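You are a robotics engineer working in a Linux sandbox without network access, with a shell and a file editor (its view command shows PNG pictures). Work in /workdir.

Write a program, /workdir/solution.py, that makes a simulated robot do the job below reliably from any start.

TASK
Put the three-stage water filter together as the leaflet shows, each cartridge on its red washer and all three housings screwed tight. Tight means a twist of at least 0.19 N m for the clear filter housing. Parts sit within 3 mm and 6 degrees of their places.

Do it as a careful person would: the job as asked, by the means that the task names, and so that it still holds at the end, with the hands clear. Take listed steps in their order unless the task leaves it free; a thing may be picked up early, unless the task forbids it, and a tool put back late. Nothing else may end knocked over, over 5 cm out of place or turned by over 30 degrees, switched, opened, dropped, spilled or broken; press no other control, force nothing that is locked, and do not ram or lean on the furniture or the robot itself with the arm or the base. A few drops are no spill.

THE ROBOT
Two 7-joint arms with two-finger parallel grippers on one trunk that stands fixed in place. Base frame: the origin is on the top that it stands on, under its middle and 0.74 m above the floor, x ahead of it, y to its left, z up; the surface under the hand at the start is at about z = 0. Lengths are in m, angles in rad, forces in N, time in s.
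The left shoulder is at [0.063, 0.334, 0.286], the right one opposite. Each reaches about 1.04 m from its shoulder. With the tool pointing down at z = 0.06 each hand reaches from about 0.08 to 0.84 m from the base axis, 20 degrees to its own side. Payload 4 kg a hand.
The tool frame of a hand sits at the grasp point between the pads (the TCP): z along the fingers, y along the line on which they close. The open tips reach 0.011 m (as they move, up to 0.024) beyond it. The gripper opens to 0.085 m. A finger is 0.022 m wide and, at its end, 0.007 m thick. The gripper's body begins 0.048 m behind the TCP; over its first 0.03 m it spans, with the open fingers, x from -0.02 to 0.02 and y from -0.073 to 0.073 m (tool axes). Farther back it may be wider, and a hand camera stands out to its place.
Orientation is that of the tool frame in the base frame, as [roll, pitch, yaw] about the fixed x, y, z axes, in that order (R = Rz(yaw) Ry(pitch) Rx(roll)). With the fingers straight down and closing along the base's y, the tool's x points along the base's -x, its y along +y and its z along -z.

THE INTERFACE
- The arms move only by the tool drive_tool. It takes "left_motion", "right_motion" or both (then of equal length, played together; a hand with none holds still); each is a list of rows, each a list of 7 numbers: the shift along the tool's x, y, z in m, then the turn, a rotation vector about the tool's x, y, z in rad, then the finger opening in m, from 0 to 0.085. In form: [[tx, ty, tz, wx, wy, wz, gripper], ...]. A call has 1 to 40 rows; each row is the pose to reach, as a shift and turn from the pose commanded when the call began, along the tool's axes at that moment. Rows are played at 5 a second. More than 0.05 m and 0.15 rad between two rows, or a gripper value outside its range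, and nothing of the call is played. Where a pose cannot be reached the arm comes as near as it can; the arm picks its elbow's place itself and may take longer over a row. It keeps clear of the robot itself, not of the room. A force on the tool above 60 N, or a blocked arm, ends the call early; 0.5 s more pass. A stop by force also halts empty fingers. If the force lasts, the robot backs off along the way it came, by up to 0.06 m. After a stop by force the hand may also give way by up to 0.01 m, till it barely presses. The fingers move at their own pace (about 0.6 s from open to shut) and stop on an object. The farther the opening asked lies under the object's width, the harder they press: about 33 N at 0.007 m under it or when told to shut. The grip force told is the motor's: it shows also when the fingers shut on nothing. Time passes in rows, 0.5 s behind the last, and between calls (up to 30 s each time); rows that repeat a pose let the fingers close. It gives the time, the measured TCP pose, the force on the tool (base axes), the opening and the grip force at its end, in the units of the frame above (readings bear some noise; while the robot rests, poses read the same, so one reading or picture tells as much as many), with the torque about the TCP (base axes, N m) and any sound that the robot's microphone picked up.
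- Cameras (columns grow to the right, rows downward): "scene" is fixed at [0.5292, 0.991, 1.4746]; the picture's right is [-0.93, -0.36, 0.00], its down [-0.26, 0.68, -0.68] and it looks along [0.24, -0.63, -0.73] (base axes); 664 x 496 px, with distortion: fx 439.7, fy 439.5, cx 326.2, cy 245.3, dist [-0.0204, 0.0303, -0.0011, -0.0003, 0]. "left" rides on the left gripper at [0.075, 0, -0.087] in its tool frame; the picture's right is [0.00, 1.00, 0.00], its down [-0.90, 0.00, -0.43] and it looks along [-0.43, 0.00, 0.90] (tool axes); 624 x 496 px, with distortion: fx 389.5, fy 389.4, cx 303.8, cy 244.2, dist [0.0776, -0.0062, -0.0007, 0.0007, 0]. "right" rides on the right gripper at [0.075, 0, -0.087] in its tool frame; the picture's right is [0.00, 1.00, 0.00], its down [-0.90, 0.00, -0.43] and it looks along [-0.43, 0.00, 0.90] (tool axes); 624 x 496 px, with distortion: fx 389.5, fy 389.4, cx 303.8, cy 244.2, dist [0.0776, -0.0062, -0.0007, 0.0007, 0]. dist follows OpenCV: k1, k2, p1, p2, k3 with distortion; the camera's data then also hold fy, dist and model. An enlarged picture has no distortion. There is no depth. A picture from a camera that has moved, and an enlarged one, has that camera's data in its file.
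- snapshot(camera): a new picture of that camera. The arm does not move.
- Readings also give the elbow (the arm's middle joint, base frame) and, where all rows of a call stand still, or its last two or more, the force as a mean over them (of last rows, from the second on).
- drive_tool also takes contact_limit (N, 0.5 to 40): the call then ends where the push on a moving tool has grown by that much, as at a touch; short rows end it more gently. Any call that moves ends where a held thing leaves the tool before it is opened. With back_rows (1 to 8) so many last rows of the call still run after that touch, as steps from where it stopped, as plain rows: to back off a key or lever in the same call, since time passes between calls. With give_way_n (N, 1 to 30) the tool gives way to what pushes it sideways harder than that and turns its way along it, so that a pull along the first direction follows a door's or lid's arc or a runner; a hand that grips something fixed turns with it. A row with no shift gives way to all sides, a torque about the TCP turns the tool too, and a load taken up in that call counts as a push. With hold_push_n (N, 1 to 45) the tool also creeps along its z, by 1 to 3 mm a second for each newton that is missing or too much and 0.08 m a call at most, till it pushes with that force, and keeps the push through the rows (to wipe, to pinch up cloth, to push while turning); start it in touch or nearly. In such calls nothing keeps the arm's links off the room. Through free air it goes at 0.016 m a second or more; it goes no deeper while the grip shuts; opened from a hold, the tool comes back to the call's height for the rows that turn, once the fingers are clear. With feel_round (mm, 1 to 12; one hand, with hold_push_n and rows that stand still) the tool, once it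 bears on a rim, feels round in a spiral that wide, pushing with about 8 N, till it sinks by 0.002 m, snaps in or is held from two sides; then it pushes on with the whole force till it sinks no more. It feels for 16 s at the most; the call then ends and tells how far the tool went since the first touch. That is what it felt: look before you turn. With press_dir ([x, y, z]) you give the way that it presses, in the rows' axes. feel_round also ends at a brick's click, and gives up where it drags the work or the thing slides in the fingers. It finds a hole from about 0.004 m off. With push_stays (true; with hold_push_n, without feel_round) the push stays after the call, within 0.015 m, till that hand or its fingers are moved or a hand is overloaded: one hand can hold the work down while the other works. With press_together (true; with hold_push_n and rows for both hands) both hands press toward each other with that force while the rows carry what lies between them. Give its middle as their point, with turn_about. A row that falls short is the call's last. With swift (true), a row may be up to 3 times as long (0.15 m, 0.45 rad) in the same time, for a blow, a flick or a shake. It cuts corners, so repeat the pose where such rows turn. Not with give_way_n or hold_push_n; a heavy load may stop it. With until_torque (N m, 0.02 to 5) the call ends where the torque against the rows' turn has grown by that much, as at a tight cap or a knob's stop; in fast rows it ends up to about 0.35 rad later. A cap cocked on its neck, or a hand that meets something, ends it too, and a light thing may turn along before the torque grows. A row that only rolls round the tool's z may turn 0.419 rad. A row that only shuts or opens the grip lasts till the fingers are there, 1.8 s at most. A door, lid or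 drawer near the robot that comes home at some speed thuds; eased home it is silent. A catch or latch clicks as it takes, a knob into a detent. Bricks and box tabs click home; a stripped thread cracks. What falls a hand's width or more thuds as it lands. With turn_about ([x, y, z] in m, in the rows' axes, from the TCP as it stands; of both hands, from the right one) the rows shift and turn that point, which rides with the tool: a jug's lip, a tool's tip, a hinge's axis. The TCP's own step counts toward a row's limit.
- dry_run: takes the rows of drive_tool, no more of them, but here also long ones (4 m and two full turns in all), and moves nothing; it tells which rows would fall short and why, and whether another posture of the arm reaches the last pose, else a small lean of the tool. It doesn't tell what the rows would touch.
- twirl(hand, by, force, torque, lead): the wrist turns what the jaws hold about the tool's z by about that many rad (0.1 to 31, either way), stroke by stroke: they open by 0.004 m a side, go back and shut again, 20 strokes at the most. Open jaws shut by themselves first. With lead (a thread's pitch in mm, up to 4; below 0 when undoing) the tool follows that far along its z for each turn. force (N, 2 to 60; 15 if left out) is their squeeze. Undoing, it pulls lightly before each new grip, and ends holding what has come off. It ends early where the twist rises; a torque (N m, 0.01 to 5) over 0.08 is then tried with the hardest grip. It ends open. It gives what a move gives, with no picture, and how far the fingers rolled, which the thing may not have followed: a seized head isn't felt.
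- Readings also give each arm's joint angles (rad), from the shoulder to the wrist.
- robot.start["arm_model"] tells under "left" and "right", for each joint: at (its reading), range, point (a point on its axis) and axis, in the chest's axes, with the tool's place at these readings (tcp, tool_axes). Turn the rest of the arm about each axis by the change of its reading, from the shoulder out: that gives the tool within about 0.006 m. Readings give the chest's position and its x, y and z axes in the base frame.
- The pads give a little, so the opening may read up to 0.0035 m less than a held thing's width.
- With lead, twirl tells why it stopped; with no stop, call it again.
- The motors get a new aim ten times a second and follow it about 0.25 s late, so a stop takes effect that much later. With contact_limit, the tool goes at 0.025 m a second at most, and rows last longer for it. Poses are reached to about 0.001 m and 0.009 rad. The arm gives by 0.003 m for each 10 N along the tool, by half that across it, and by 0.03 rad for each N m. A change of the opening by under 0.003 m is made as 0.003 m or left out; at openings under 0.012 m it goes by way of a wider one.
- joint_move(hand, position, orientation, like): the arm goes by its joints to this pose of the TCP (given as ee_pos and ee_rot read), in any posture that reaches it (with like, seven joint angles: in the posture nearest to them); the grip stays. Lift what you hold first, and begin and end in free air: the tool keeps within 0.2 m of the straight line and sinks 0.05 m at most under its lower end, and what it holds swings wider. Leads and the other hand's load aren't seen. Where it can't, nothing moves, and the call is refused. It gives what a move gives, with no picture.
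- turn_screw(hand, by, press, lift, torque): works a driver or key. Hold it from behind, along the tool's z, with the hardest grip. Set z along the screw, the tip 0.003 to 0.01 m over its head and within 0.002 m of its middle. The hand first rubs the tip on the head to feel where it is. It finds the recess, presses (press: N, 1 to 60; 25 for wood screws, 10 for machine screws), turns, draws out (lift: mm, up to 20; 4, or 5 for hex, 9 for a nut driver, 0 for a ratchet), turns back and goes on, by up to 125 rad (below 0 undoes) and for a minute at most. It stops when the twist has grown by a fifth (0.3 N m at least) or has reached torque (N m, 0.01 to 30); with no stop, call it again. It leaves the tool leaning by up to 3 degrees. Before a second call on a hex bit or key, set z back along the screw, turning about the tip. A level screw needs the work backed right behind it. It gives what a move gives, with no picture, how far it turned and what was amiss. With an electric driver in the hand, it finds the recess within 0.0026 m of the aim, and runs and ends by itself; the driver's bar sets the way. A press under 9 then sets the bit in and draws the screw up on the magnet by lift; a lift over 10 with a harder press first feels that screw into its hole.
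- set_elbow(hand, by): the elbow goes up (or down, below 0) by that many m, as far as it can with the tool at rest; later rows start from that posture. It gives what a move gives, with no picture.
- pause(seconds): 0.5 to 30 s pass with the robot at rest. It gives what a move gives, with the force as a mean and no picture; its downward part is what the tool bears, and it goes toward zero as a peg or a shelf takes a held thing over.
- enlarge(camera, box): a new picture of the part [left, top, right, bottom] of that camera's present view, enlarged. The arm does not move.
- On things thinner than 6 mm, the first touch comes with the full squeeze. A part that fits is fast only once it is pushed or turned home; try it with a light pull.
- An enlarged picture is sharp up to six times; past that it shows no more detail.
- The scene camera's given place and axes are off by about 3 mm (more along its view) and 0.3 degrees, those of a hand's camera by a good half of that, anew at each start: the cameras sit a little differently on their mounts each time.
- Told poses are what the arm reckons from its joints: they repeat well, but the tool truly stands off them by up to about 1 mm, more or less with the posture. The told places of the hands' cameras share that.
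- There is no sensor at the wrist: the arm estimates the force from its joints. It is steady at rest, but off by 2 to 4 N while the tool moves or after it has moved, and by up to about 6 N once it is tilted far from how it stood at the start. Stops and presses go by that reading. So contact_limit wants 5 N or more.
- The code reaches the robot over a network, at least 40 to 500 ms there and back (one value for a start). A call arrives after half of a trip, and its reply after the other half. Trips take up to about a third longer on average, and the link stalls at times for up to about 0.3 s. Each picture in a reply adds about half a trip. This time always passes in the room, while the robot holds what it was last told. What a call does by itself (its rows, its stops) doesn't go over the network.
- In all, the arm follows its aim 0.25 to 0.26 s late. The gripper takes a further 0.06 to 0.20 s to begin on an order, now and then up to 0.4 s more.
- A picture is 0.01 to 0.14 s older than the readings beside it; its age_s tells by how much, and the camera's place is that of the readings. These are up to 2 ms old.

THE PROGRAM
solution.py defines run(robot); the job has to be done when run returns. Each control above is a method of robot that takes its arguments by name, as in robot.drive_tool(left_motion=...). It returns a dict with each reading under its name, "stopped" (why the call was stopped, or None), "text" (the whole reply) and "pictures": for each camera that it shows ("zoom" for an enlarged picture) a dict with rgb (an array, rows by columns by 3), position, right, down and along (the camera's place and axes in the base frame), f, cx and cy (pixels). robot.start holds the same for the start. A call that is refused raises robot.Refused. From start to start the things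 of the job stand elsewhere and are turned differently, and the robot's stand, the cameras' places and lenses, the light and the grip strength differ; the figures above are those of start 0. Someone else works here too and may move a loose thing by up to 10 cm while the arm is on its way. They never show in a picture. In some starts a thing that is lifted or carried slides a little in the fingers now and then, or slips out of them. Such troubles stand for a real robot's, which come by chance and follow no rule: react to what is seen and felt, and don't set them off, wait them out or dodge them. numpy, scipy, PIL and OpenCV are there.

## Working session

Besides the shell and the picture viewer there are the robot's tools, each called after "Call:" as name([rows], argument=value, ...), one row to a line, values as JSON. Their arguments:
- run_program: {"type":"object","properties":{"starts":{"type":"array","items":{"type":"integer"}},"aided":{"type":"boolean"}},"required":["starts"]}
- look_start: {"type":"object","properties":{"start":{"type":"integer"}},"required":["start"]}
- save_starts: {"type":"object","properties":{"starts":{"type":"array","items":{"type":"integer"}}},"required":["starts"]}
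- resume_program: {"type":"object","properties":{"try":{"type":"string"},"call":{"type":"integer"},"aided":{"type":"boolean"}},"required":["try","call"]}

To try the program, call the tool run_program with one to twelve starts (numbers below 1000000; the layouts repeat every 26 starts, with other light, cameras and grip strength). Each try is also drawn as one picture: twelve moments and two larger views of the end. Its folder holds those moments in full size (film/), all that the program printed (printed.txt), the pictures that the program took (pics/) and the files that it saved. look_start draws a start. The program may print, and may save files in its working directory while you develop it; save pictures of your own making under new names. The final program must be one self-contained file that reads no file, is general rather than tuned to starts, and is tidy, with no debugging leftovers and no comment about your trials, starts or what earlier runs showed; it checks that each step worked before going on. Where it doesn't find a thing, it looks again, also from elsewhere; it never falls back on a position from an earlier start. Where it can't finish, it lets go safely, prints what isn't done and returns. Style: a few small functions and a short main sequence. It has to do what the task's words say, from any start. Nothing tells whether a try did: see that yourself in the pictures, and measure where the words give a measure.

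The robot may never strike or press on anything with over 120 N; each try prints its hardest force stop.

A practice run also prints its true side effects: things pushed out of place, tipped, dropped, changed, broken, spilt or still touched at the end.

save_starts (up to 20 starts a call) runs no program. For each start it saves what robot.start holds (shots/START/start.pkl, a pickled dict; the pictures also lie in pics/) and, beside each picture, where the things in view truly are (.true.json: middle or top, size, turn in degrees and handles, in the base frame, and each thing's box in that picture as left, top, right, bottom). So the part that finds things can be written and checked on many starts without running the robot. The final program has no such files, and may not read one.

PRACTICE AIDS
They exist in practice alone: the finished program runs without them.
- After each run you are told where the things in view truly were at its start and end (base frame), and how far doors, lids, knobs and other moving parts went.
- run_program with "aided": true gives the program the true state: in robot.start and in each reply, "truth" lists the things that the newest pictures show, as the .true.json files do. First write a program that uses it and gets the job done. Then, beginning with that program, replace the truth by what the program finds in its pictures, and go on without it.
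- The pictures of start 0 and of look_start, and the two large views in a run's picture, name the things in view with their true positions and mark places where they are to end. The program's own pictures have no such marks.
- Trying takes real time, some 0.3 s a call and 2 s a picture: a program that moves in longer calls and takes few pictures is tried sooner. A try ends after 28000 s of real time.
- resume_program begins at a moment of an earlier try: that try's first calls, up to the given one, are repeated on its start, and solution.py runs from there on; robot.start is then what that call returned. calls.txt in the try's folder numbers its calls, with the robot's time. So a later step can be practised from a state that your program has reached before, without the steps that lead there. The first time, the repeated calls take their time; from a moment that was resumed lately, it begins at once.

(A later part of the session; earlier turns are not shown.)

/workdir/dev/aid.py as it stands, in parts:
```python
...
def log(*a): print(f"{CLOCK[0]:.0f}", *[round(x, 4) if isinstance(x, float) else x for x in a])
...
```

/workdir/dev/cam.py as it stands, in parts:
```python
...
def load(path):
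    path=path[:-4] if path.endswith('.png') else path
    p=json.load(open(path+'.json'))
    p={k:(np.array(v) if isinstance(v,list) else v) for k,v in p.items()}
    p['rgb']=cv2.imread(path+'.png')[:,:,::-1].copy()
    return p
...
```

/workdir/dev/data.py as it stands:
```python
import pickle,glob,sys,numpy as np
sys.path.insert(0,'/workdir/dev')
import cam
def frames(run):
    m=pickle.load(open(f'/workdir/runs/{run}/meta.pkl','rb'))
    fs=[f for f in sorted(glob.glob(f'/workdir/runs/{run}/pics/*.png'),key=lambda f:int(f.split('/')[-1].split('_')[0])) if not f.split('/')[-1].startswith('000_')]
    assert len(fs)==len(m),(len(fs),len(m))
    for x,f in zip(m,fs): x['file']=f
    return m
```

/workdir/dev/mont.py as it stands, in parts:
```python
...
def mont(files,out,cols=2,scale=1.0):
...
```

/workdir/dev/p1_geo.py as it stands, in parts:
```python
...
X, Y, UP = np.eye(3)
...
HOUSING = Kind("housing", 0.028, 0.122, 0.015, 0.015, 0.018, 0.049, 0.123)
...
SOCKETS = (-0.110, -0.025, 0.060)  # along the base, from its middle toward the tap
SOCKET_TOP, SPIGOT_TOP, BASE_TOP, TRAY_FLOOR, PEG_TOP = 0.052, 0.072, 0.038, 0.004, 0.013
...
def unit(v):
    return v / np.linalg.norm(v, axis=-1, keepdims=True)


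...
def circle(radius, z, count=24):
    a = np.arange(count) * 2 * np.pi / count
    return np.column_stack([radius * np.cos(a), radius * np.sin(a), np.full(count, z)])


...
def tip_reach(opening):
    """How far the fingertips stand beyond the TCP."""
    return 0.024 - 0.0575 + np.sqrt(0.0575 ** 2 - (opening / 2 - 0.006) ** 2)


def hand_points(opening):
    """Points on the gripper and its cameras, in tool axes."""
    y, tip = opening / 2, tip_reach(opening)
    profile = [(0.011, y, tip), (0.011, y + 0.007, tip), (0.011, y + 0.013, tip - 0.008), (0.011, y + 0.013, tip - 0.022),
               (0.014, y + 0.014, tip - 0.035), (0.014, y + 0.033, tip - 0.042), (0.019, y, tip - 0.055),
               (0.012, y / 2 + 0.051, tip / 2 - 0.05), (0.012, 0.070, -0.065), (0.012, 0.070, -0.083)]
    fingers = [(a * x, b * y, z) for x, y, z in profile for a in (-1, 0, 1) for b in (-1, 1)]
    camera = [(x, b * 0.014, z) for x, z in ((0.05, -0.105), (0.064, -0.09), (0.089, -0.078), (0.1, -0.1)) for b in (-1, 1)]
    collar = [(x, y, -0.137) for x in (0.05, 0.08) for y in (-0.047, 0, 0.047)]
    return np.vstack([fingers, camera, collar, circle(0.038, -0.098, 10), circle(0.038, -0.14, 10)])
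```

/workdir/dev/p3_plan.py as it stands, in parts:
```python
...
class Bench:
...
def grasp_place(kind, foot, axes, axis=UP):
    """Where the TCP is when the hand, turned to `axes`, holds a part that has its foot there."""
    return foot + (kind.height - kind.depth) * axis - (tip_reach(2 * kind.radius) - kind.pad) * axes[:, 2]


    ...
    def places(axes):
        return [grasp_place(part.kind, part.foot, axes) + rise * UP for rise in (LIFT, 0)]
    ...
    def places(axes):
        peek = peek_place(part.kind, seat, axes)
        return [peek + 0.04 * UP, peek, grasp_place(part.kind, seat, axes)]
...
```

View /tmp/m1.png

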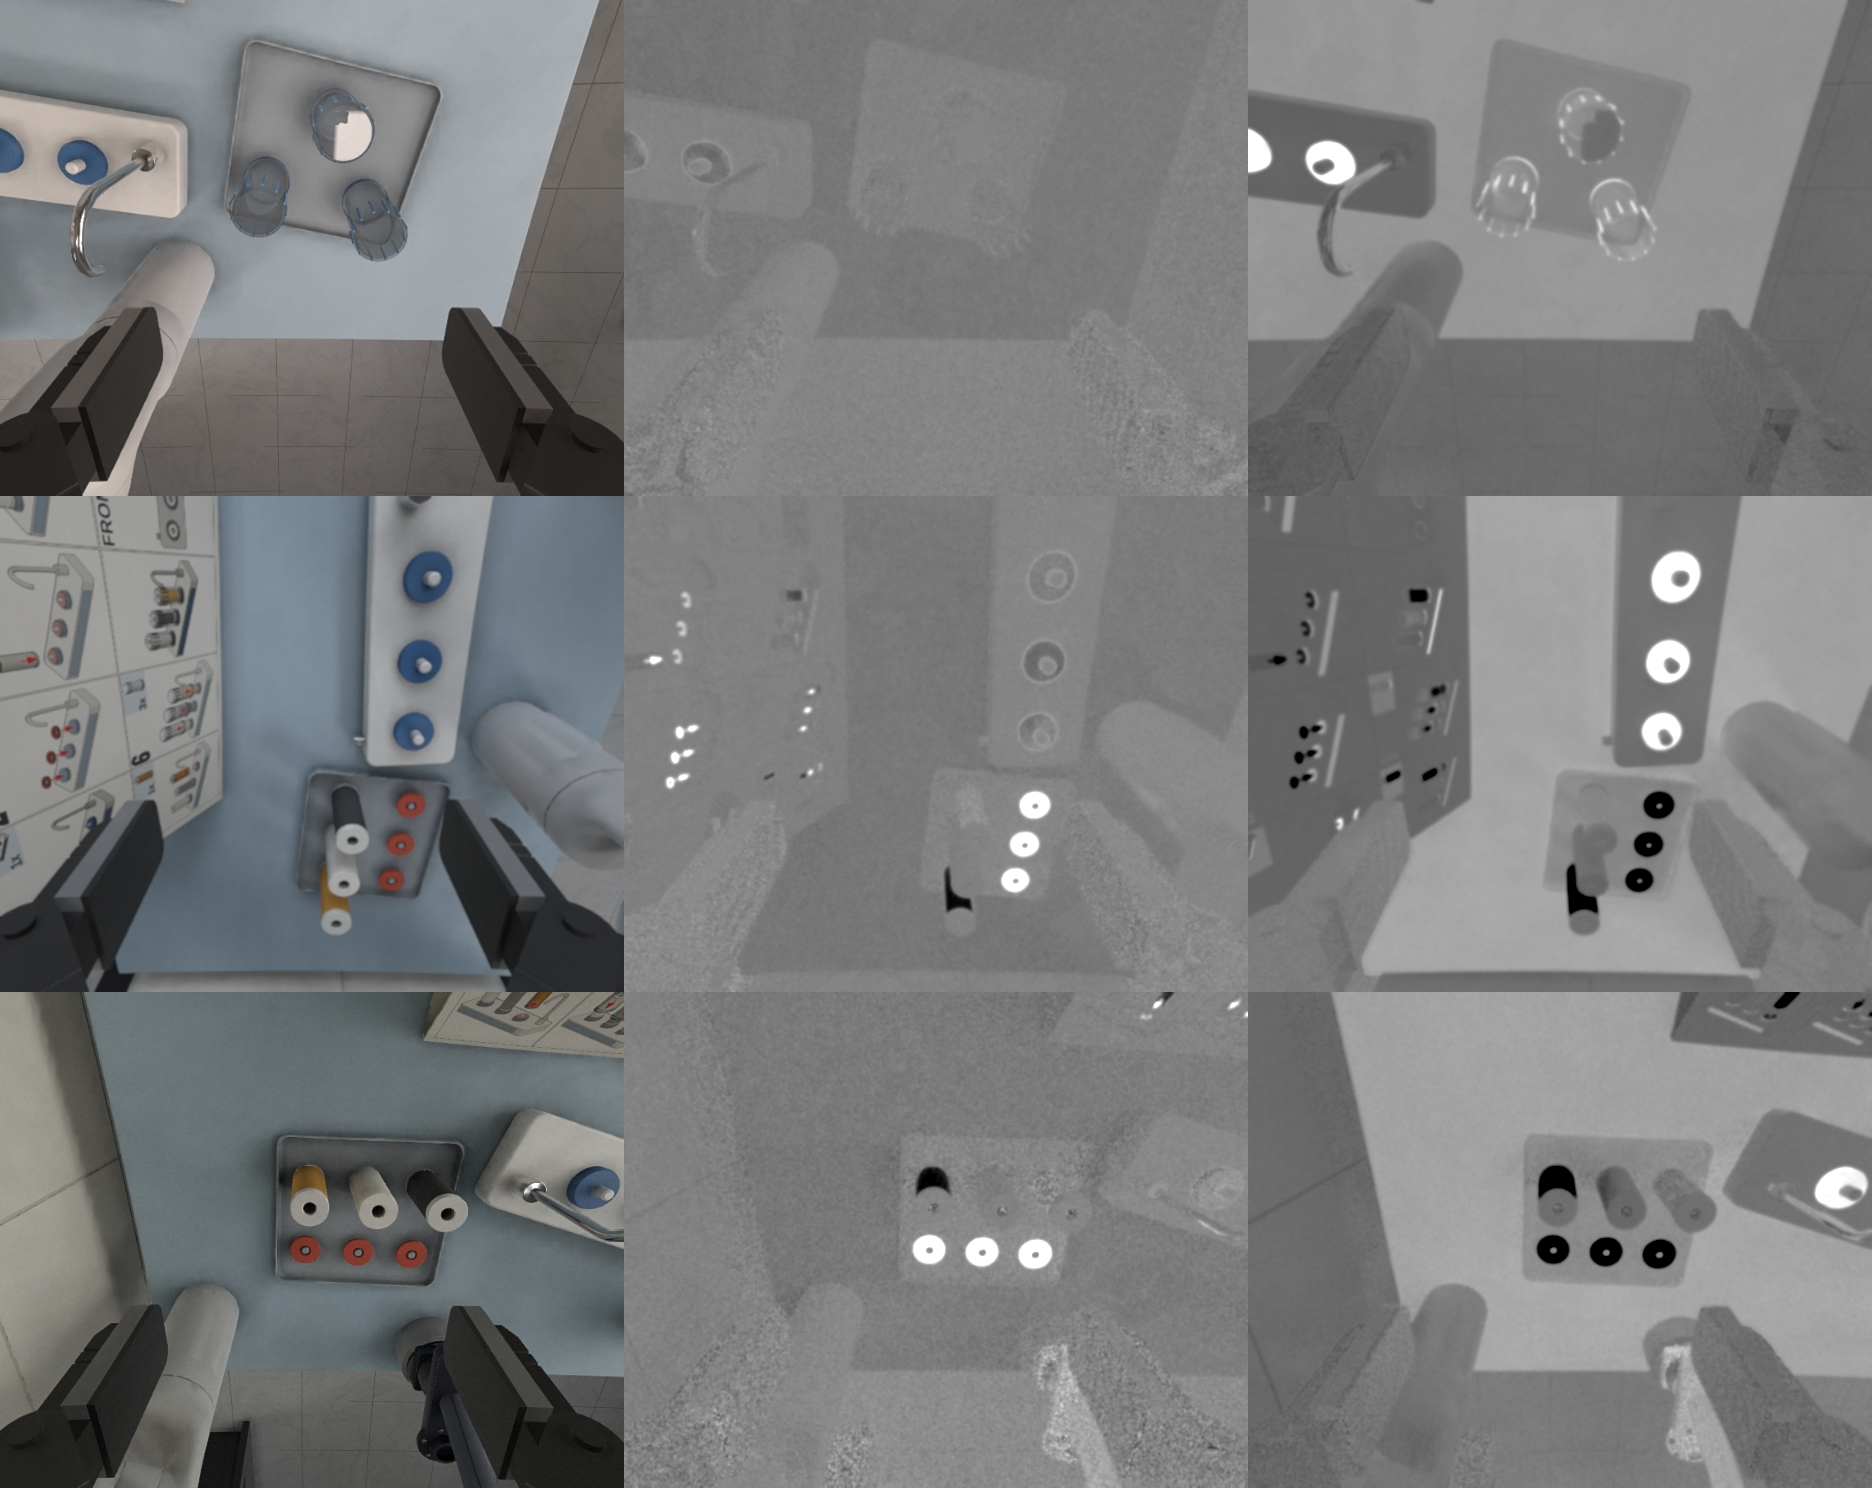

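```bash
cd /workdir/dev; python3 - <<'E'
import data,mont,cv2,numpy as np
def ch(f):
    rgb=cv2.imread(f)[:,:,::-1].astype(np.float32)
    l=np.log(cv2.GaussianBlur(rgb,(0,0),0.9)+10)
    R,G,B=l.transpose(2,0,1)
    g=lambda a,s:cv2.cvtColor(np.clip(128+(a-np.median(a))*s,0,255).astype(np.uint8),cv2.COLOR_GRAY2BGR)
    return [cv2.imread(f),g(B-R,300)]
ims=[]
for r,t in(('019_start8',('peek','housing',2)),('019_start7',('peek','housing',1)),('019_start10',('peek','housing',0)),('019_start15',('screw',1)),('019_start13',('pick','housing',0.045)),('019_start3',('check','housing',2))):
    F=data.frames(r);ims+=ch([f for f in F if f['tag']==t][0]['file'])
mont.mont(ims,'/tmp/m1.png',4,0.78)
E
```

```text
(no output)
```

View /tmp/m1.png

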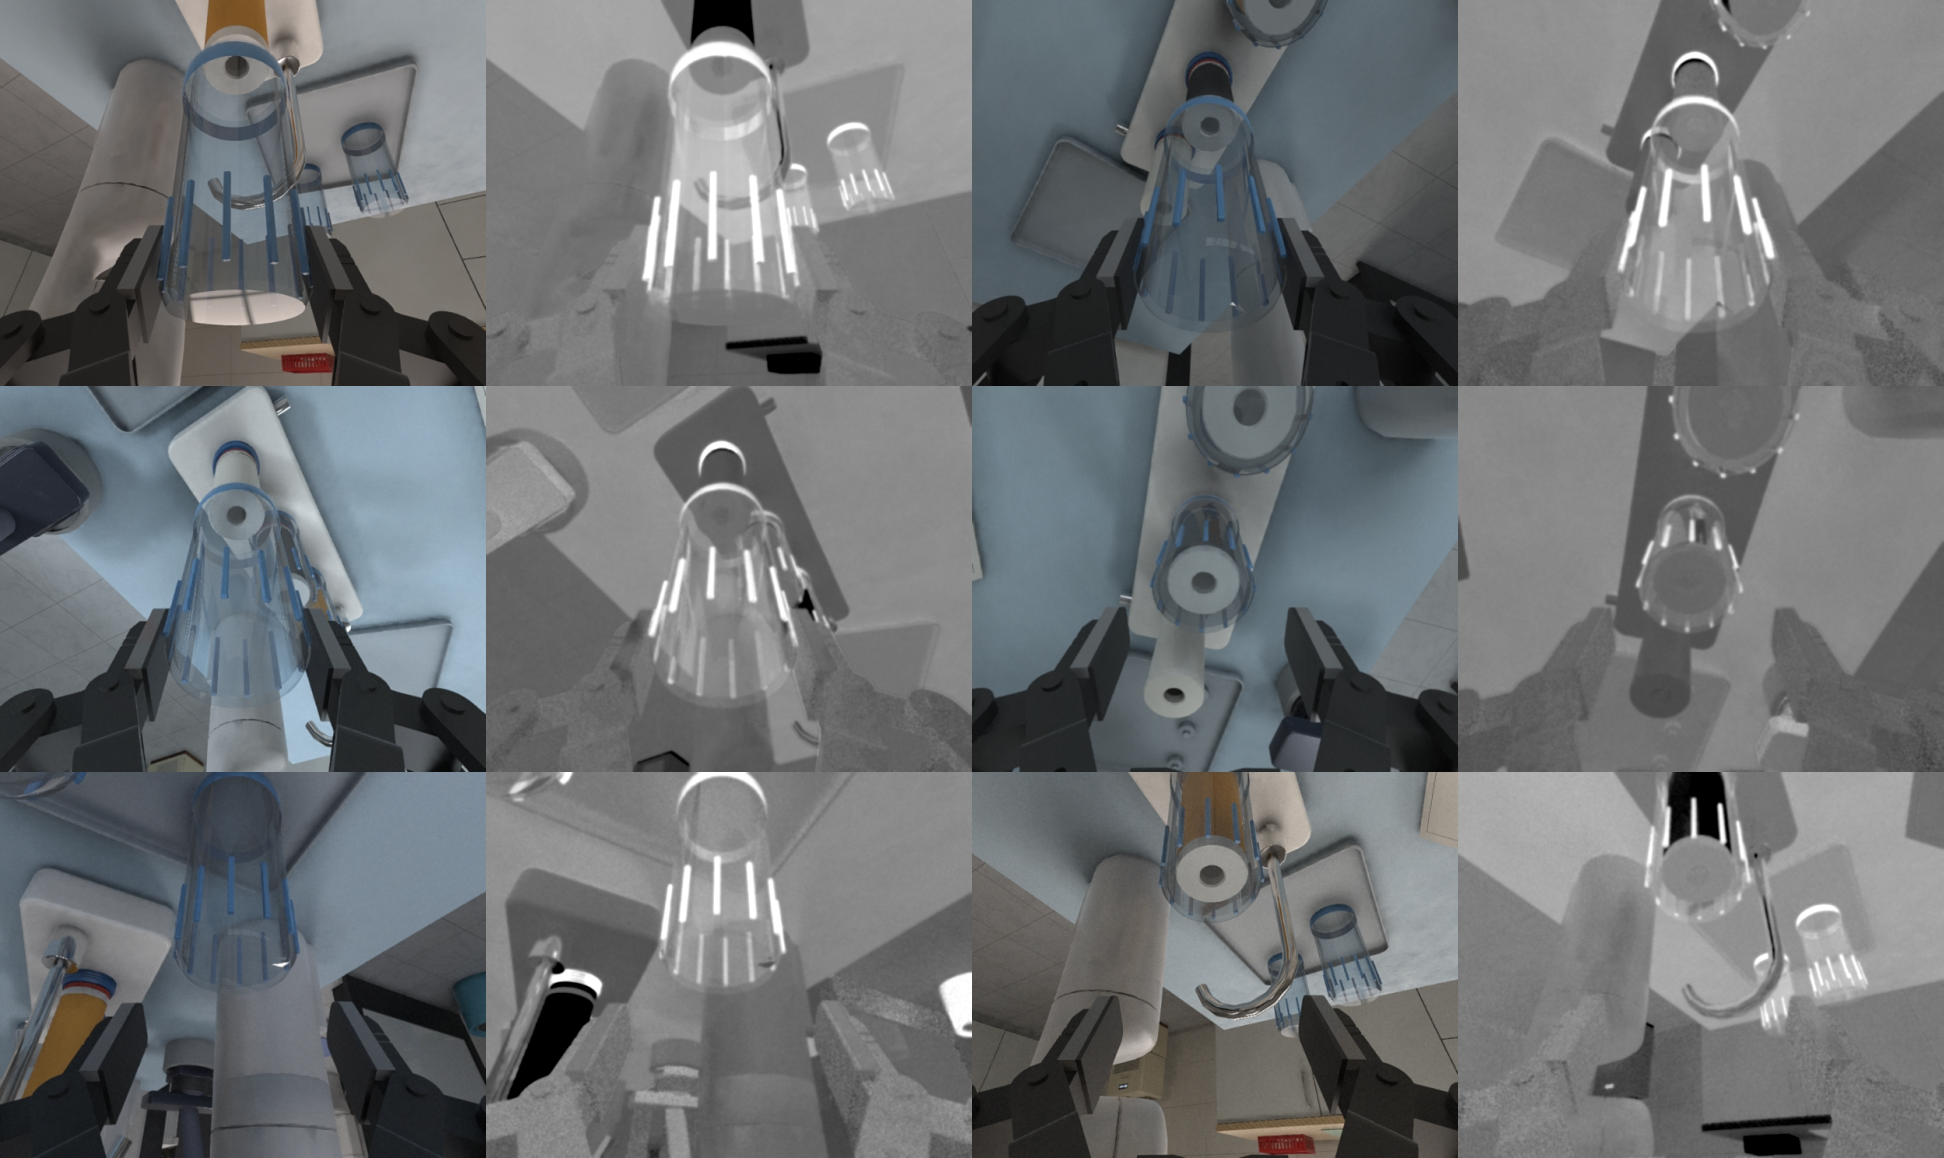

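```bash
cd /workdir/dev; cat > p4a.py <<'E'


# ---------------------------------------------------------------- seeing

BRIGHT, RED, BLUE = np.eye(3)  # log brightness and two log colour ratios, whose steps do not depend on the light
Model = namedtuple("Model", "probes round")  # a probe is a point on an edge, the way out of it, and the step in colour there
Sighting = namedtuple("Sighting", "score origin axes")


class View:
    """A picture from a hand camera, with the fingers blanked out unless they are wanted."""

    def __init__(self, arm, picture, fingers=False):
        lens = np.array([[picture["f"], 0, picture["cx"]], [0, picture.get("fy", picture["f"]), picture["cy"]], [0, 0, 1]])
        self.eye = picture["position"] + arm.axes @ arm.camera_shift
        self.matrix = lens @ [picture["right"], picture["down"], picture["along"]]
        logs = np.log(cv2.GaussianBlur(np.float32(picture["rgb"]), (0, 0), 0.8) + 10)
        maps = cv2.initUndistortRectifyMap(lens, np.array(picture.get("dist", [0.0] * 5)), None, lens, logs.shape[1::-1], cv2.CV_32FC1)
        self.image = cv2.remap(logs @ np.float32([[1 / 3, 1, -1], [1 / 3, -2, 0], [1 / 3, 1, 1]]), *maps, cv2.INTER_LINEAR,
                               borderValue=[np.nan] * 3)
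        for side in () if fingers else (-1, 1):
            points = finger_points(arm.width) * [1, side, 1]
            cv2.fillConvexPoly(self.image, cv2.convexHull(np.int32(self.pixels(arm.p + points @ arm.axes.T))), [np.nan] * 3)

    def pixels(self, points):
        image = (points - self.eye) @ self.matrix.T
        return np.float32(image[..., :2] / np.maximum(image[..., 2:], 1e-3))

    def colours(self, points):
        """The colour at rows of points; NaN where they are not in the picture."""
        return cv2.remap(self.image, self.pixels(points), None, cv2.INTER_LINEAR, borderValue=[np.nan] * 3)
E
python3 - <<'E'
s=open('/workdir/dev/p1_geo.py').read()
a=s.index("def hand_points(opening):")
s=s[:a]+'''def finger_points(opening):
    """Points on one finger and its links, in tool axes."""
    y, tip = opening / 2, tip_reach(opening)
    profile = [(0.011, y, tip), (0.011, y + 0.007, tip), (0.011, y + 0.013, tip - 0.008), (0.011, y + 0.013, tip - 0.022),
               (0.014, y + 0.014, tip - 0.035), (0.014, y + 0.033, tip - 0.042), (0.019, y, tip - 0.055),
               (0.012, y / 2 + 0.051, tip / 2 - 0.05), (0.012, 0.070, -0.065)]
    return np.array([(a * x, y, z) for x, y, z in profile for a in (-1, 0, 1)])


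def hand_points(opening):
    """Points on the gripper and its camera, in tool axes."""
    half = np.vstack([finger_points(opening), [(x, 0.070, -0.083) for x in (-0.012, 0.012)],
                      [(x, 0.014, z) for x, z in ((0.05, -0.105), (0.064, -0.09), (0.089, -0.078), (0.1, -0.1))],
                      [(x, y, -0.137) for x in (0.05, 0.08) for y in (0.016, 0.047)]])
    return np.vstack([half, half * [1, -1, 1], circle(0.038, -0.098, 10), circle(0.038, -0.14, 10)])
'''
open('/workdir/dev/p1_geo.py','w').write(s)
E
cat > vd.py <<'E'
# vision test helpers
import sys,glob,pickle,types,time
sys.path.insert(0,'/workdir/dev')
import data,cam,mont
import numpy as np
np.set_printoptions(precision=2,suppress=True,linewidth=200)
RUNS=['019_start%d'%i for i in(1,3,4,6,7,8,9,10,11,13,15,16)]+['018_start%d'%i for i in(2,5,12,35)]+['017_start14']
def fake(f,shift=None):
    return types.SimpleNamespace(p=f['p'],axes=f['axes'],width=f['width'],side=f['side'],camera_shift=np.zeros(3) if shift is None else shift[f['side']])
def tru(f,name): return [t for t in f['truth'] if name in t['name']]
E
cat > g1.py <<'E'
from vd import *
exec(''.join(open(f).read() for f in('p1_geo.py','p2_arm.py','p3_plan.py','p4a.py')))
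zs=np.arange(-0.006,0.132,0.001);ang=np.radians(np.arange(-45,46,1.5))
acc={}
for r in RUNS:
    for f in data.frames(r):
        if f['tag'][0]!='pick' or f['tag'][1]=='washer' or f['tag'][2]>0.1: continue
        v=View(fake(f),cam.load(f['file']))
        t=min(tru(f,'filter housing' if f['tag'][1]=='housing' else ' cartridge'),key=lambda t:np.linalg.norm(t['centre'][:2]-f['p'][:2]))
        foot=np.array([*t['centre'][:2],0.004]);u=unit((v.eye-foot)*[1,1,0]);w=np.cross(UP,u)
        if np.linalg.norm((v.eye-foot)[:2])<0.11: continue
        R=0.029 if f['tag'][1]=='housing' else 0.02
        P=foot+R*(np.cos(ang)[:,None]*u+np.sin(ang)[:,None]*w)+zs[:,None,None]*UP
        c=v.colours(P);c=np.nanmean(c,1)
        acc.setdefault(t['name'],[]).append(c-c[40])
for k,a in acc.items():
    m=np.nanmedian(a,0);print(k,len(a))
    for z,x in zip(zs,m):
        if z<0.018 or z>0.088 or (0.06<z<0.08 and 'hous' in k):print(f'{z*1000:.0f}:{x[0]:.2f}/{x[2]:.2f}',end=' ')
    print()
E
python3 g1.py 2>/dev/null
```

```text
clear filter housing 14
-6:0.19/-0.03 -5:0.18/-0.03 -4:0.16/-0.02 -3:0.15/-0.02 -2:0.14/-0.02 -1:0.13/-0.01 0:0.13/0.01 1:0.12/0.05 2:0.10/0.09 3:0.09/0.14 4:0.07/0.19 5:0.07/0.24 6:0.06/0.29 7:0.07/0.33 8:0.07/0.34 9:0.05/0.37 10:0.06/0.36 11:0.06/0.35 12:0.07/0.35 13:0.02/0.32 14:-0.02/0.28 15:-0.05/0.24 16:-0.06/0.18 17:-0.06/0.11 60:0.07/0.02 61:0.07/0.02 62:0.07/0.02 63:0.08/0.02 64:0.08/0.02 65:0.07/0.02 66:0.07/0.02 67:0.07/0.02 68:0.07/0.03 69:0.06/0.03 70:0.06/0.03 71:0.06/0.03 72:0.06/0.03 73:0.05/0.03 74:0.05/0.04 75:0.05/0.04 76:0.05/0.04 77:0.05/0.04 78:0.05/0.05 79:0.05/0.06 89:0.16/0.12 90:0.17/0.13 91:0.17/0.13 92:0.18/0.13 93:0.18/0.13 94:0.18/0.13 95:0.18/0.14 96:0.18/0.14 97:0.18/0.14 98:0.19/0.15 99:0.19/0.15 100:0.19/0.15 101:0.20/0.16 102:0.21/0.16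 103:0.21/0.17 104:0.22/0.17 105:0.23/0.17 106:0.23/0.17 107:0.24/0.17 108:0.26/0.17 109:0.26/0.17 110:0.27/0.17 111:0.27/0.17 112:0.27/0.17 113:0.26/0.17 114:0.26/0.16 115:0.25/0.14 116:0.25/0.12 117:0.25/0.09 118:0.27/0.09 119:0.27/0.08 120:0.27/0.07 121:0.28/0.07 122:0.29/0.06 123:0.28/0.05 124:0.29/0.05 125:0.29/0.05 126:0.27/0.05 127:0.27/0.06 128:0.27/0.05 129:0.27/0.06 130:0.28/0.06 131:0.29/0.05 
white sediment cartridge 1
-6:-0.32/0.13 -5:-0.34/0.13 -4:-0.37/0.13 -3:-0.40/0.13 -2:-0.43/0.13 -1:-0.42/0.12 0:-0.40/0.11 1:-0.36/0.09 2:-0.34/0.08 3:-0.34/0.06 4:-0.33/0.05 5:-0.32/0.04 6:-0.30/0.02 7:-0.28/0.01 8:-0.25/0.01 9:-0.21/0.00 10:-0.18/0.00 11:-0.17/0.00 12:-0.15/0.00 13:-0.14/0.00 14:-0.14/0.00 15:-0.13/0.00 16:-0.12/0.00 17:-0.11/0.00 89:0.19/-0.00 90:0.19/0.00 91:0.20/0.00 92:0.21/0.00 93:0.22/0.01 94:0.24/0.01 95:0.25/0.01 96:0.26/0.01 97:0.26/0.01 98:0.27/0.01 99:0.27/0.01 100:0.28/0.01 101:0.39/0.03 102:0.55/0.04 103:0.58/0.05 104:0.58/0.05 105:0.58/0.05 106:0.58/0.05 107:0.57/0.05 108:0.57/0.05 109:0.56/0.05 110:0.34/0.05 111:0.14/0.05 112:0.18/0.04 113:0.21/0.05 114:0.24/0.04 115:0.27/0.05 116:0.29/0.06 117:0.32/0.07 118:0.32/0.08 119:0.28/0.08 120:0.23/0.08 121:0.15/0.08 122:0.05/0.08 123:-0.04/0.08 124:-0.03/0.08 125:0.04/0.08 126:0.12/0.08 127:0.21/0.07 128:0.29/0.07 129:0.38/0.07 130:0.47/0.07 131:0.53/0.08 
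black carbon cartridge 1
-6:0.73/0.02 -5:0.69/0.02 -4:0.65/0.02 -3:0.61/0.02 -2:0.58/0.02 -1:0.57/0.02 0:0.58/0.01 1:0.59/0.01 2:0.60/0.00 3:0.61/-0.01 4:0.62/-0.02 5:0.63/-0.04 6:0.57/-0.04 7:0.41/-0.05 8:0.18/-0.04 9:-0.01/-0.03 10:-0.09/-0.02 11:-0.10/-0.01 12:-0.10/-0.01 13:-0.09/-0.01 14:-0.09/-0.01 15:-0.08/-0.01 16:-0.08/-0.01 17:-0.07/-0.01 89:0.07/-0.00 90:0.07/-0.00 91:0.07/-0.00 92:0.14/-0.01 93:0.62/-0.04 94:1.06/-0.06 95:1.13/-0.06 96:1.14/-0.06 97:1.14/-0.07 98:1.14/-0.07 99:1.14/-0.07 100:1.16/-0.07 101:1.22/-0.07 102:1.30/-0.07 103:1.31/-0.06 104:1.31/-0.06 105:1.31/-0.06 106:1.31/-0.06 107:1.32/-0.06 108:1.32/-0.06 109:1.32/-0.06 110:1.17/-0.07 111:0.94/-0.07 112:1.01/-0.07 113:1.08/-0.07 114:1.12/-0.07 115:1.15/-0.07 116:1.20/-0.07 117:1.28/-0.06 118:1.31/-0.06 119:1.30/-0.06 120:1.30/-0.06 121:1.29/-0.06 122:1.27/-0.05 123:1.23/-0.04 124:1.17/-0.03 125:1.18/-0.03 126:1.17/-0.02 127:1.15/-0.02 128:1.03/0.02 129:1.01/0.04 130:1.02/0.04 131:1.03/0.03 
orange resin cartridge 1
-6:0.17/1.00 -5:0.13/1.00 -4:0.10/1.00 -3:0.07/1.00 -2:0.05/1.00 -1:0.05/0.99 0:0.05/0.99 1:0.05/0.97 2:0.05/0.96 3:0.05/0.94 4:0.06/0.90 5:0.07/0.83 6:0.07/0.73 7:0.03/0.58 8:-0.03/0.42 9:-0.09/0.26 10:-0.12/0.16 11:-0.13/0.10 12:-0.12/0.07 13:-0.12/0.06 14:-0.11/0.06 15:-0.10/0.05 16:-0.10/0.04 17:-0.09/0.04 89:0.05/-0.04 90:0.06/-0.02 91:0.10/0.10 92:0.28/0.48 93:0.46/0.80 94:0.50/0.88 95:0.50/0.89 96:0.51/0.88 97:0.50/0.88 98:0.50/0.87 99:0.51/0.87 100:0.59/0.87 101:0.61/0.87 102:0.61/0.87 103:0.61/0.88 104:0.61/0.88 105:0.61/0.88 106:0.61/0.88 107:0.61/0.88 108:0.59/0.88 109:0.35/0.88 110:0.22/0.88 111:0.30/0.88 112:0.34/0.88 113:0.38/0.88 114:0.44/0.89 115:0.53/0.90 116:0.64/0.92 117:0.70/0.93 118:0.72/0.95 119:0.74/0.97 120:0.75/0.99 121:0.77/1.01 122:0.78/1.05 123:0.79/1.07 124:0.80/1.07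 125:0.80/1.08 126:0.80/1.08 127:0.81/1.08 128:0.81/1.08 129:0.81/1.08 130:0.81/1.08 131:0.80/1.08 
```

```bash
cd /workdir/dev; cat > g2.py <<'E'
from vd import *
exec(''.join(open(f).read() for f in('p1_geo.py','p2_arm.py','p3_plan.py','p4a.py')))
ims=[]
for r,t in(('019_start8',('peek','housing',2)),('019_start7',('peek','housing',1)),('019_start3',('peek','housing',2))):
    f=[f for f in data.frames(r) if f['tag']==t][0];p=cam.load(f['file']);v=View(fake(f),p)
    foot=f['p']-grasp_place(HOUSING,0,f['axes'])
    im=cv2.undistort(p['rgb'][:,:,::-1].copy(),*cam.KD(p));im=cv2.resize(im,None,fx=3,fy=3,interpolation=cv2.INTER_CUBIC)
    im=np.clip(im*1.5,0,255).astype(np.uint8)
    for R,z,c in((.028,0,(0,0,255)),(.028,.014,(0,0,255)),(.030,.08,(0,255,255)),(.030,.116,(0,255,255)),(.028,.122,(0,255,0))):
        for uv in v.pixels(foot+circle(R,z,90)): cv2.circle(im,tuple(np.int32((uv+.5)*3)),1,c,-1)
    ims.append(im[100:1400,600:1250])
cv2.imwrite('/tmp/m1.png',np.hstack(ims))
E
python3 g2.py
```

```text
(no output)
```

View /tmp/m1.png

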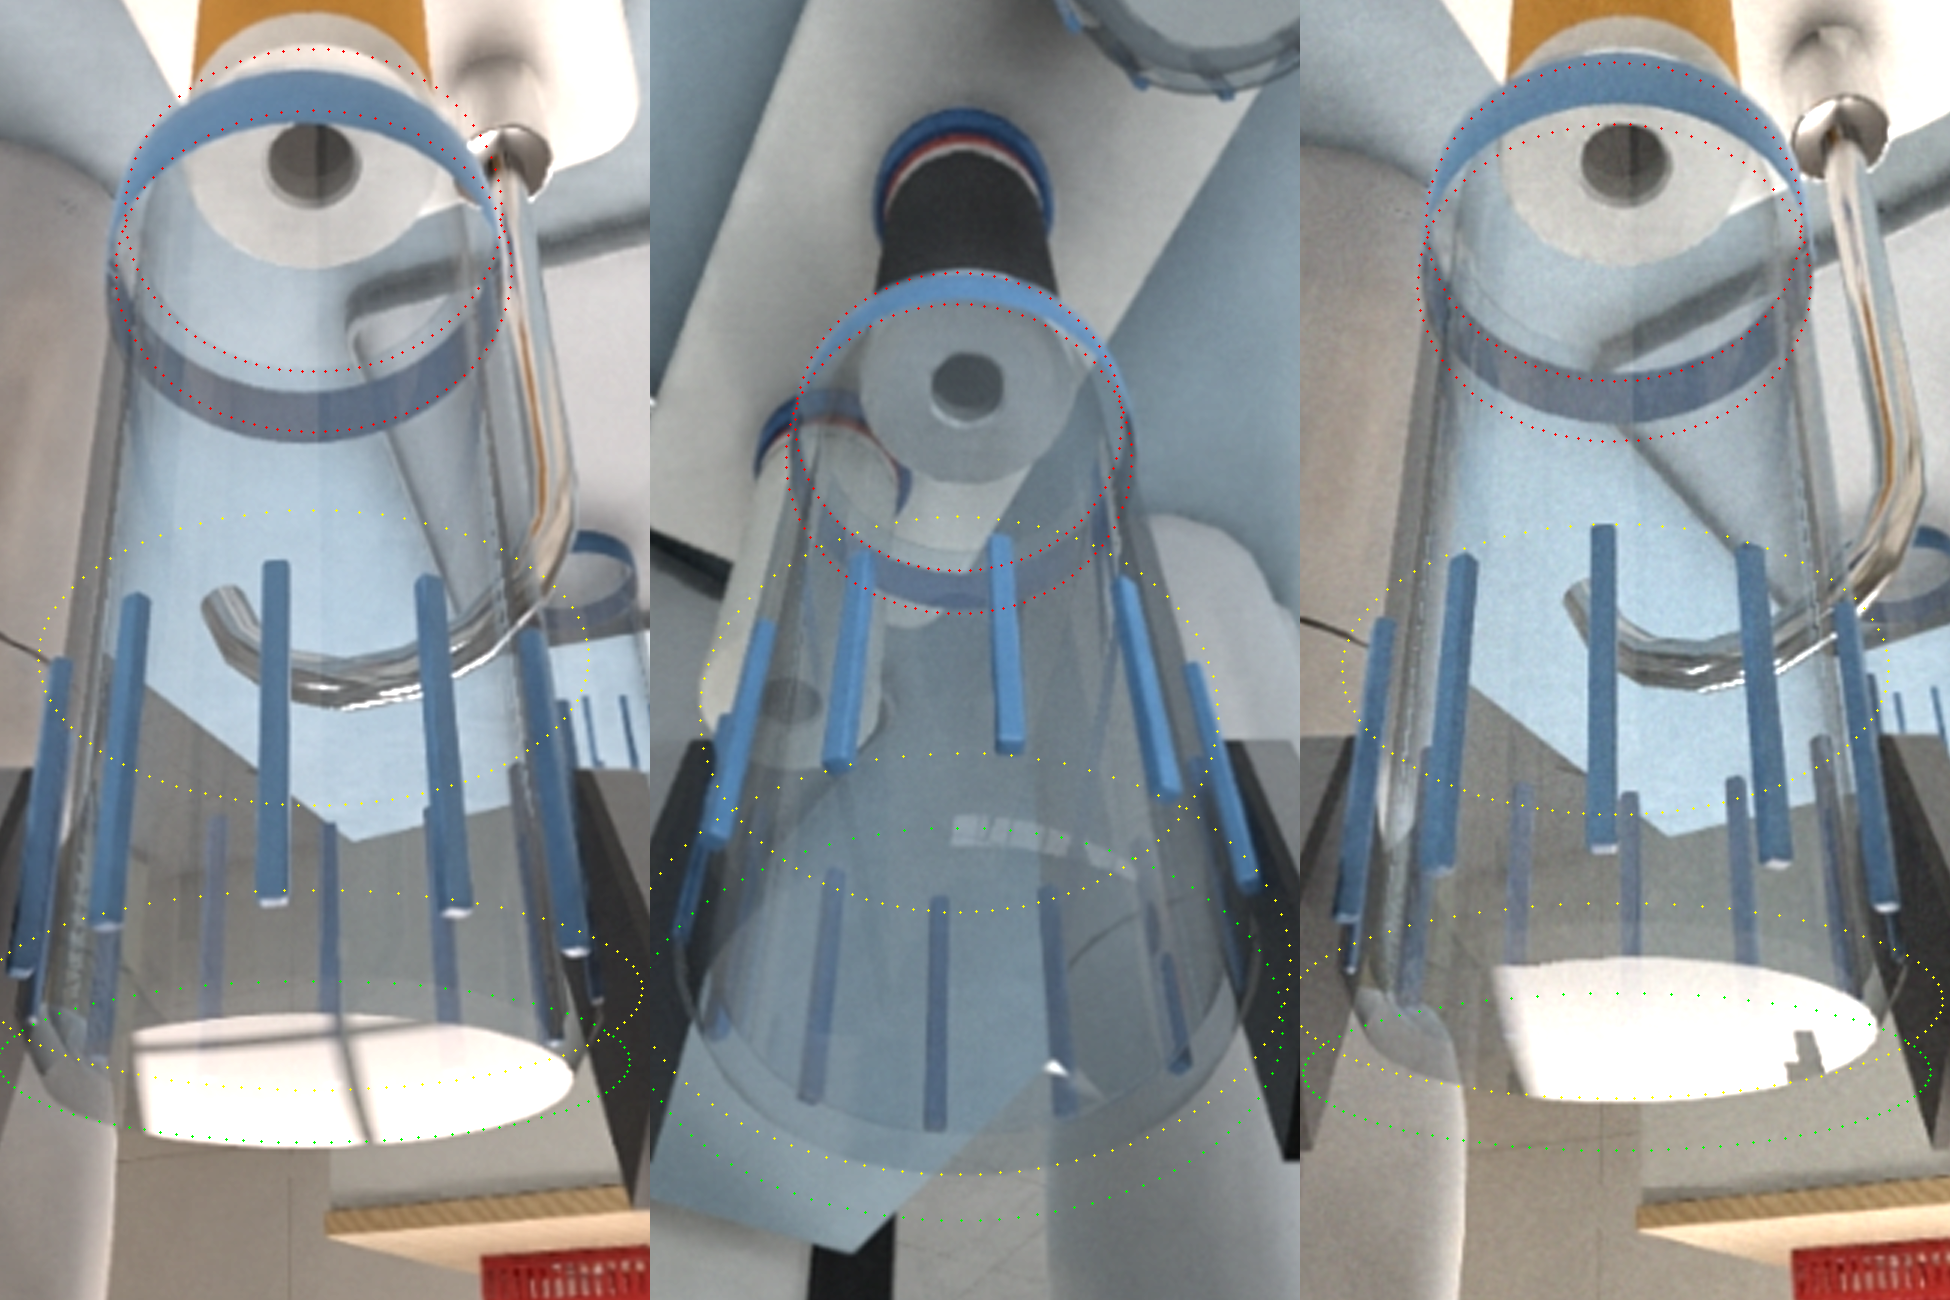

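```bash
cd /workdir/dev; cat > p4b.py <<'E'


def arc(radius, z, way, step, span=(0, 180), count=10, thick=1.0):
    """Probes on a circle, over a span of degrees from the side that faces the camera; `way` is (outward, upward)."""
    a = np.radians(np.linspace(*span, 2 * count + 1)[1::2])
    outward = np.column_stack([np.cos(a), np.sin(a), 0 * a])
    return np.hstack([radius * outward + z * UP, way[0] * outward + way[1] * UP, np.tile([*step, thick], (count, 1))])


def line(a, b, way, step, count=4, thick=1.0):
    return np.hstack([np.linspace(a, b, 2 * count + 1)[1::2], np.tile([*way, *step, thick], (count, 1))])


def flank(radius, low, high, step, count=4, thick=1.0):
    """Probes on the outline of a cylinder's side."""
    return line([0.2 * radius, radius, low], [0.2 * radius, radius, high], Y, step, count, thick)


def mirrored(round, *probes):
    half = np.vstack(probes)
    return Model(np.vstack([half, half * [1, -1, 1, 1, -1, 1, 1, 1, 1, 1]]), round)


def cartridge_model(side):
    """A cartridge whose side differs from its white caps by this step."""
    pale = 2 * BRIGHT - 5 * BLUE
    bands = [arc(0.02, z, (-up, up), side, (0, 80), 3, 0.004) for z, up in ((0.007, -1), (0.093, 1)) if side.any()]
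    return mirrored(True, arc(0.0068, 0.1, (-1, 0), 2.5 * BRIGHT, count=8), arc(0.02, 0.1, (1, 0.5), pale, (80, 180), 8),
                    arc(0.02, 0, (1, -1), pale, (0, 80), 4, 0.002), flank(0.0196, 0.01, 0.09, pale + side, 6), *bands)


MODELS = {
    "washer": mirrored(True, arc(0.02, 0, (1, 0), 2 * RED, (0, 90), 8), arc(0.02, 0.005, (1, 0), 2 * RED, (90, 180), 8),
                       arc(0.00675, 0.005, (-1, 0), 2 * RED, (0, 90), 2), arc(0.00675, 0, (-1, 0), 2 * RED, (120, 180), 1)),
    "white": cartridge_model(0 * BLUE),
    "black": cartridge_model(-4 * BRIGHT),
    "orange": cartridge_model(-2 * BLUE - 2 * BRIGHT),
    "housing": mirrored(True, arc(0.028, 0, (1, -1), 5 * BLUE, (0, 90), 8, 0.0012), arc(0.028, 0.011, (-1, 1), 5 * BLUE, (0, 70), 5, 0.0012),
                        arc(0.0285, 0.082, (0.3, -2), 4 * BLUE, (0, 75), 14), arc(0.0285, 0.114, (-0.3, 2), 4 * BLUE, (0, 75), 14),
                        flank(0.0282, 0.084, 0.112, 5 * BLUE, 4, 0.0012), arc(0.028, 0.114, (1, 1), 5 * BLUE, (90, 180), 8, 0.002)),
    "socket": mirrored(True, arc(0.024, BASE_TOP, (1, 0), 2 * BLUE, (0, 90), 8, 0.003), arc(0.024, 0.0505, (1, 0), 2 * BLUE, (90, 180), 8, 0.003)),
    "base": mirrored(False, line([-0.15, 0.055, 0.03], [0.15, 0.055, 0.03], Y, -6 * BLUE, 8),
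                     *[line([x, 0, 0.03], [x, 0.045, 0.03], np.sign(x) * X, -6 * BLUE, 3) for x in (-0.16, 0.16)],
                     *[arc(0.024, 0.046, (1, 0), 2 * BLUE, count=4) + np.append(x, np.zeros(9)) for x in SOCKETS]),
    "leaflet": mirrored(False, line([0.096, 0, 0], [0.096, 0.21, 0], X, -5 * BLUE, 8),
                        line([0.096, 0.21, 0], [0.023, 0.21, 0.13], Y, -5 * BLUE, 5)),
    "fingers": mirrored(False, line([0.011, 0.0435, 0.011], [0.011, 0.0485, 0.011], UP, -2 * BRIGHT),
                        line([0.009, 0.0425, 0.011], [-0.007, 0.0425, 0.011], -Y, -2 * BRIGHT),
                        line([-0.011, 0.0425, 0.005], [-0.011, 0.0425, -0.022], -Y, -2 * BRIGHT)),
}


def match(views, model, origins, axes, reach):
    """For each pose, how well the model's edges show there (-1 to 1), judged from `reach` on either side of them."""
    point, way, step, thick = np.split(model.probes, [3, 6, 9], axis=1)
    pairs, count = np.vstack([point - way * np.minimum(reach, thick), point + way * reach]), len(point)
    total, seen = np.zeros((2, len(origins)))
    for view in views:
        middles = origins + axes @ point.mean(0)
        inside = np.flatnonzero((np.abs(view.pixels(middles) - view.image.shape[1::-1] * np.array(0.5)) < 380).all(1))
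        for rows in np.array_split(inside, 1 + len(inside) // 2000) if len(inside) else ():
            frames = axes[rows]
            if model.round:
                across = unit(np.cross(frames[:, :, 2], view.eye - origins[rows]))
                frames = np.stack([np.cross(across, frames[:, :, 2]), across, frames[:, :, 2]], 2)
            colours = view.colours(origins[rows, None] + pairs @ frames.transpose(0, 2, 1))
            steps = np.tanh(np.einsum("npc,pc->np", colours[:, :count] - colours[:, count:], np.float32(step)))
            total[rows] += np.nansum(steps, 1)
            seen[rows] += np.isfinite(steps).sum(1)
    return total / (0.8 * seen + 0.2 * count * np.sqrt(len(views)))


def refine(views, model, origin, axes, shifts, turns=()):
    """The best pose near a guess. `shifts` and `turns` (about the model's middle) are the ways in which it may be off."""
    ways = np.array([[*way, 0, 0, 0] for way in shifts] + [[0, 0, 0, *way] for way in turns])
    pivot = model.probes[:, 2].mean() * UP
    finest = 0.003 * min(np.linalg.norm(view.eye - origin - axes @ pivot) for view in views)
    coarsest = max(0.6 * np.abs(ways[:, :3]).max(), finest)

    def poses(amounts):
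        change = amounts @ ways
        turned = Rotation.from_rotvec(change[:, 3:]).as_matrix() @ axes
        return origin + change[:, :3] + (axes - turned) @ pivot, turned

    random, mean, spread = np.random.default_rng(0), np.zeros(len(ways)), np.eye(len(ways)) / 3
    for reach in [*np.geomspace(coarsest, finest, 6), finest, finest, finest]:
        amounts = random.multivariate_normal(mean, spread, 100 * len(ways))
        best = amounts[np.argsort(-match(views, model, *poses(amounts), reach))[:10 * len(ways)]]
        mean, spread = best.mean(0), 1.5 * np.cov(best.T) + 0.15 * spread
    origins, turned = poses(mean[None])
    return Sighting(match(views, model, origins, turned, 2 * finest)[0], origins[0], turned[0])


def search(views, model, places, attitudes, spacing, count):
    """The best few distinct poses among all these places and attitudes."""
    scores = np.array([match(views, model, places, np.tile(axes, (len(places), 1, 1)), 0.8 * spacing) for axes in attitudes])
    best, found = scores.max(0), []
    for _ in range(count):
        i = best.argmax()
        found.append((places[i], attitudes[scores[:, i].argmax()]))
        best[np.linalg.norm(places - places[i], axis=1) < 0.03] = -1
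    return found


def grid(spacing, z, centre=(0.45, 0), reach=(0.45, 0.9)):
    x, y = np.meshgrid(*[np.arange(c - r, c + r, spacing) for c, r in zip(centre, reach)])
    return np.column_stack([x.ravel(), y.ravel(), np.full(x.size, z)])
E
cat > v1.py <<'E'
from vd import *
exec(''.join(open(f).read() for f in('p1_geo.py','p2_arm.py','p3_plan.py','p4a.py','p4b.py')))
S={}
for r in RUNS:
    F=data.frames(r);S[r]={}
    for side in('left','right'):
        res=[]
        fs=[f for f in F[:8] if f['side']==side]
        for f in fs:
            v=View(fake(f),cam.load(f['file']),True)
            s=refine([v],MODELS['fingers'],f['p'],f['axes'],0.004*np.eye(3))
            res.append([*((f['p']-s.origin)@f['axes']*1000),s.score])
        res=np.array(res);S[r][side]=np.median(res[:,:3],0)/1000
        print(r,side,np.median(res,0),res.std(0),fs[0]['width'])
a=np.array([v for s in S.values() for v in s.values()])*1000;print(a.mean(0),a.std(0))
pickle.dump(S,open('shifts.pkl','wb'))
E
python3 v1.py
```

```text
019_start1 left [ 2.22  0.21 -2.04  0.61] [0.51 1.02 0.26 0.07] 0.0851
019_start1 right [ 2.15  1.16 -3.07  0.62] [1.5  0.67 0.76 0.03] 0.0851
019_start3 left [-1.13  0.54  3.02  0.61] [1.   1.07 0.15 0.07] 0.0853
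019_start3 right [-1.72 -0.79 -1.87  0.59] [0.83 0.22 0.71 0.06] 0.0853
019_start4 left [2.41 2.81 0.31 0.63] [2.13 0.65 0.19 0.1 ] 0.0852
019_start4 right [ 0.15 -0.79  1.3   0.58] [0.64 0.65 0.41 0.09] 0.0852
019_start6 left [-0.75  1.09  2.9   0.63] [6.14 3.61 6.84 0.06] 0.0851
019_start6 right [1.58 0.8  1.59 0.62] [1.57 0.89 1.62 0.07] 0.0851
019_start7 left [0.33 0.86 2.94 0.58] [1.47 0.91 0.26 0.07] 0.0853
019_start7 right [-2.63 -0.69 -0.6   0.57] [1.11 0.5  0.78 0.07] 0.0853
019_start8 left [0.29 0.31 0.56 0.54] [0.83 1.03 0.21 0.06] 0.0853
019_start8 right [1.45 0.47 2.69 0.57] [1.65 0.85 0.42 0.04] 0.0853
019_start9 left [ 1.51  2.45 -2.35  0.63] [1.6  1.01 0.99 0.07] 0.0851
019_start9 right [ 0.49  1.27 -1.25  0.61] [0.46 0.51 0.5  0.05] 0.0851
019_start10 left [1.03 2.32 2.87 0.6 ] [1.5  1.45 0.77 0.08] 0.0853
019_start10 right [ 0.21 -0.13 -0.21  0.66] [1.5  0.65 0.33 0.06] 0.0853
019_start11 left [ 1.75 -1.73  1.63  0.6 ] [1.17 1.41 0.16 0.06] 0.0851
019_start11 right [ 0.79  0.38 -0.57  0.58] [1.67 0.9  1.63 0.01] 0.0851
019_start13 left [ 0.98 -0.52  0.07  0.6 ] [0.59 0.79 1.12 0.1 ] 0.0853
019_start13 right [0.56 0.09 0.3  0.6 ] [0.85 0.43 0.36 0.08] 0.0853
019_start15 left [-1.5   1.35 -0.53  0.6 ] [0.62 1.08 0.85 0.09] 0.0853
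019_start15 right [ 0.91  1.11 -2.88  0.6 ] [1.   0.29 0.71 0.09] 0.0853
019_start16 left [-0.27 -0.25  1.32  0.62] [1.86 1.13 1.51 0.06] 0.0852
019_start16 right [ 0.41 -1.74  0.04  0.67] [0.89 0.55 0.6  0.07] 0.0852
018_start2 left [ 1.6  -0.85  3.77  0.58] [0.73 0.96 3.43 0.09] 0.0853
018_start2 right [ 2.21 -0.67 -1.43  0.61] [1.   0.57 0.75 0.04] 0.0853
018_start5 left [-1.2  -0.9   1.34  0.63] [1.83 1.17 0.2  0.07] 0.0851
018_start5 right [ 1.01 -0.54 -1.69  0.59] [0.79 0.43 0.31 0.06] 0.0851
018_start12 left [ 1.51 -0.21  0.79  0.62] [1.87 1.29 0.22 0.03] 0.0852
018_start12 right [ 0.36 -0.61  2.09  0.62] [0.9  0.44 0.25 0.05] 0.0852
018_start35 left [-0.57  2.34 -0.08  0.59] [1.27 1.17 0.76 0.1 ] 0.0852
018_start35 right [0.74 0.41 1.82 0.6 ] [1.18 0.42 0.36 0.01] 0.0852
017_start14 left [ 0.9   1.67 -1.38  0.6 ] [0.84 0.93 0.42 0.08] 0.0852
017_start14 right [ 2.3   0.7  -2.09  0.56] [5.96 2.98 7.3  0.06] 0.0852
[0.59 0.35 0.27] [1.23 1.14 1.86]
```

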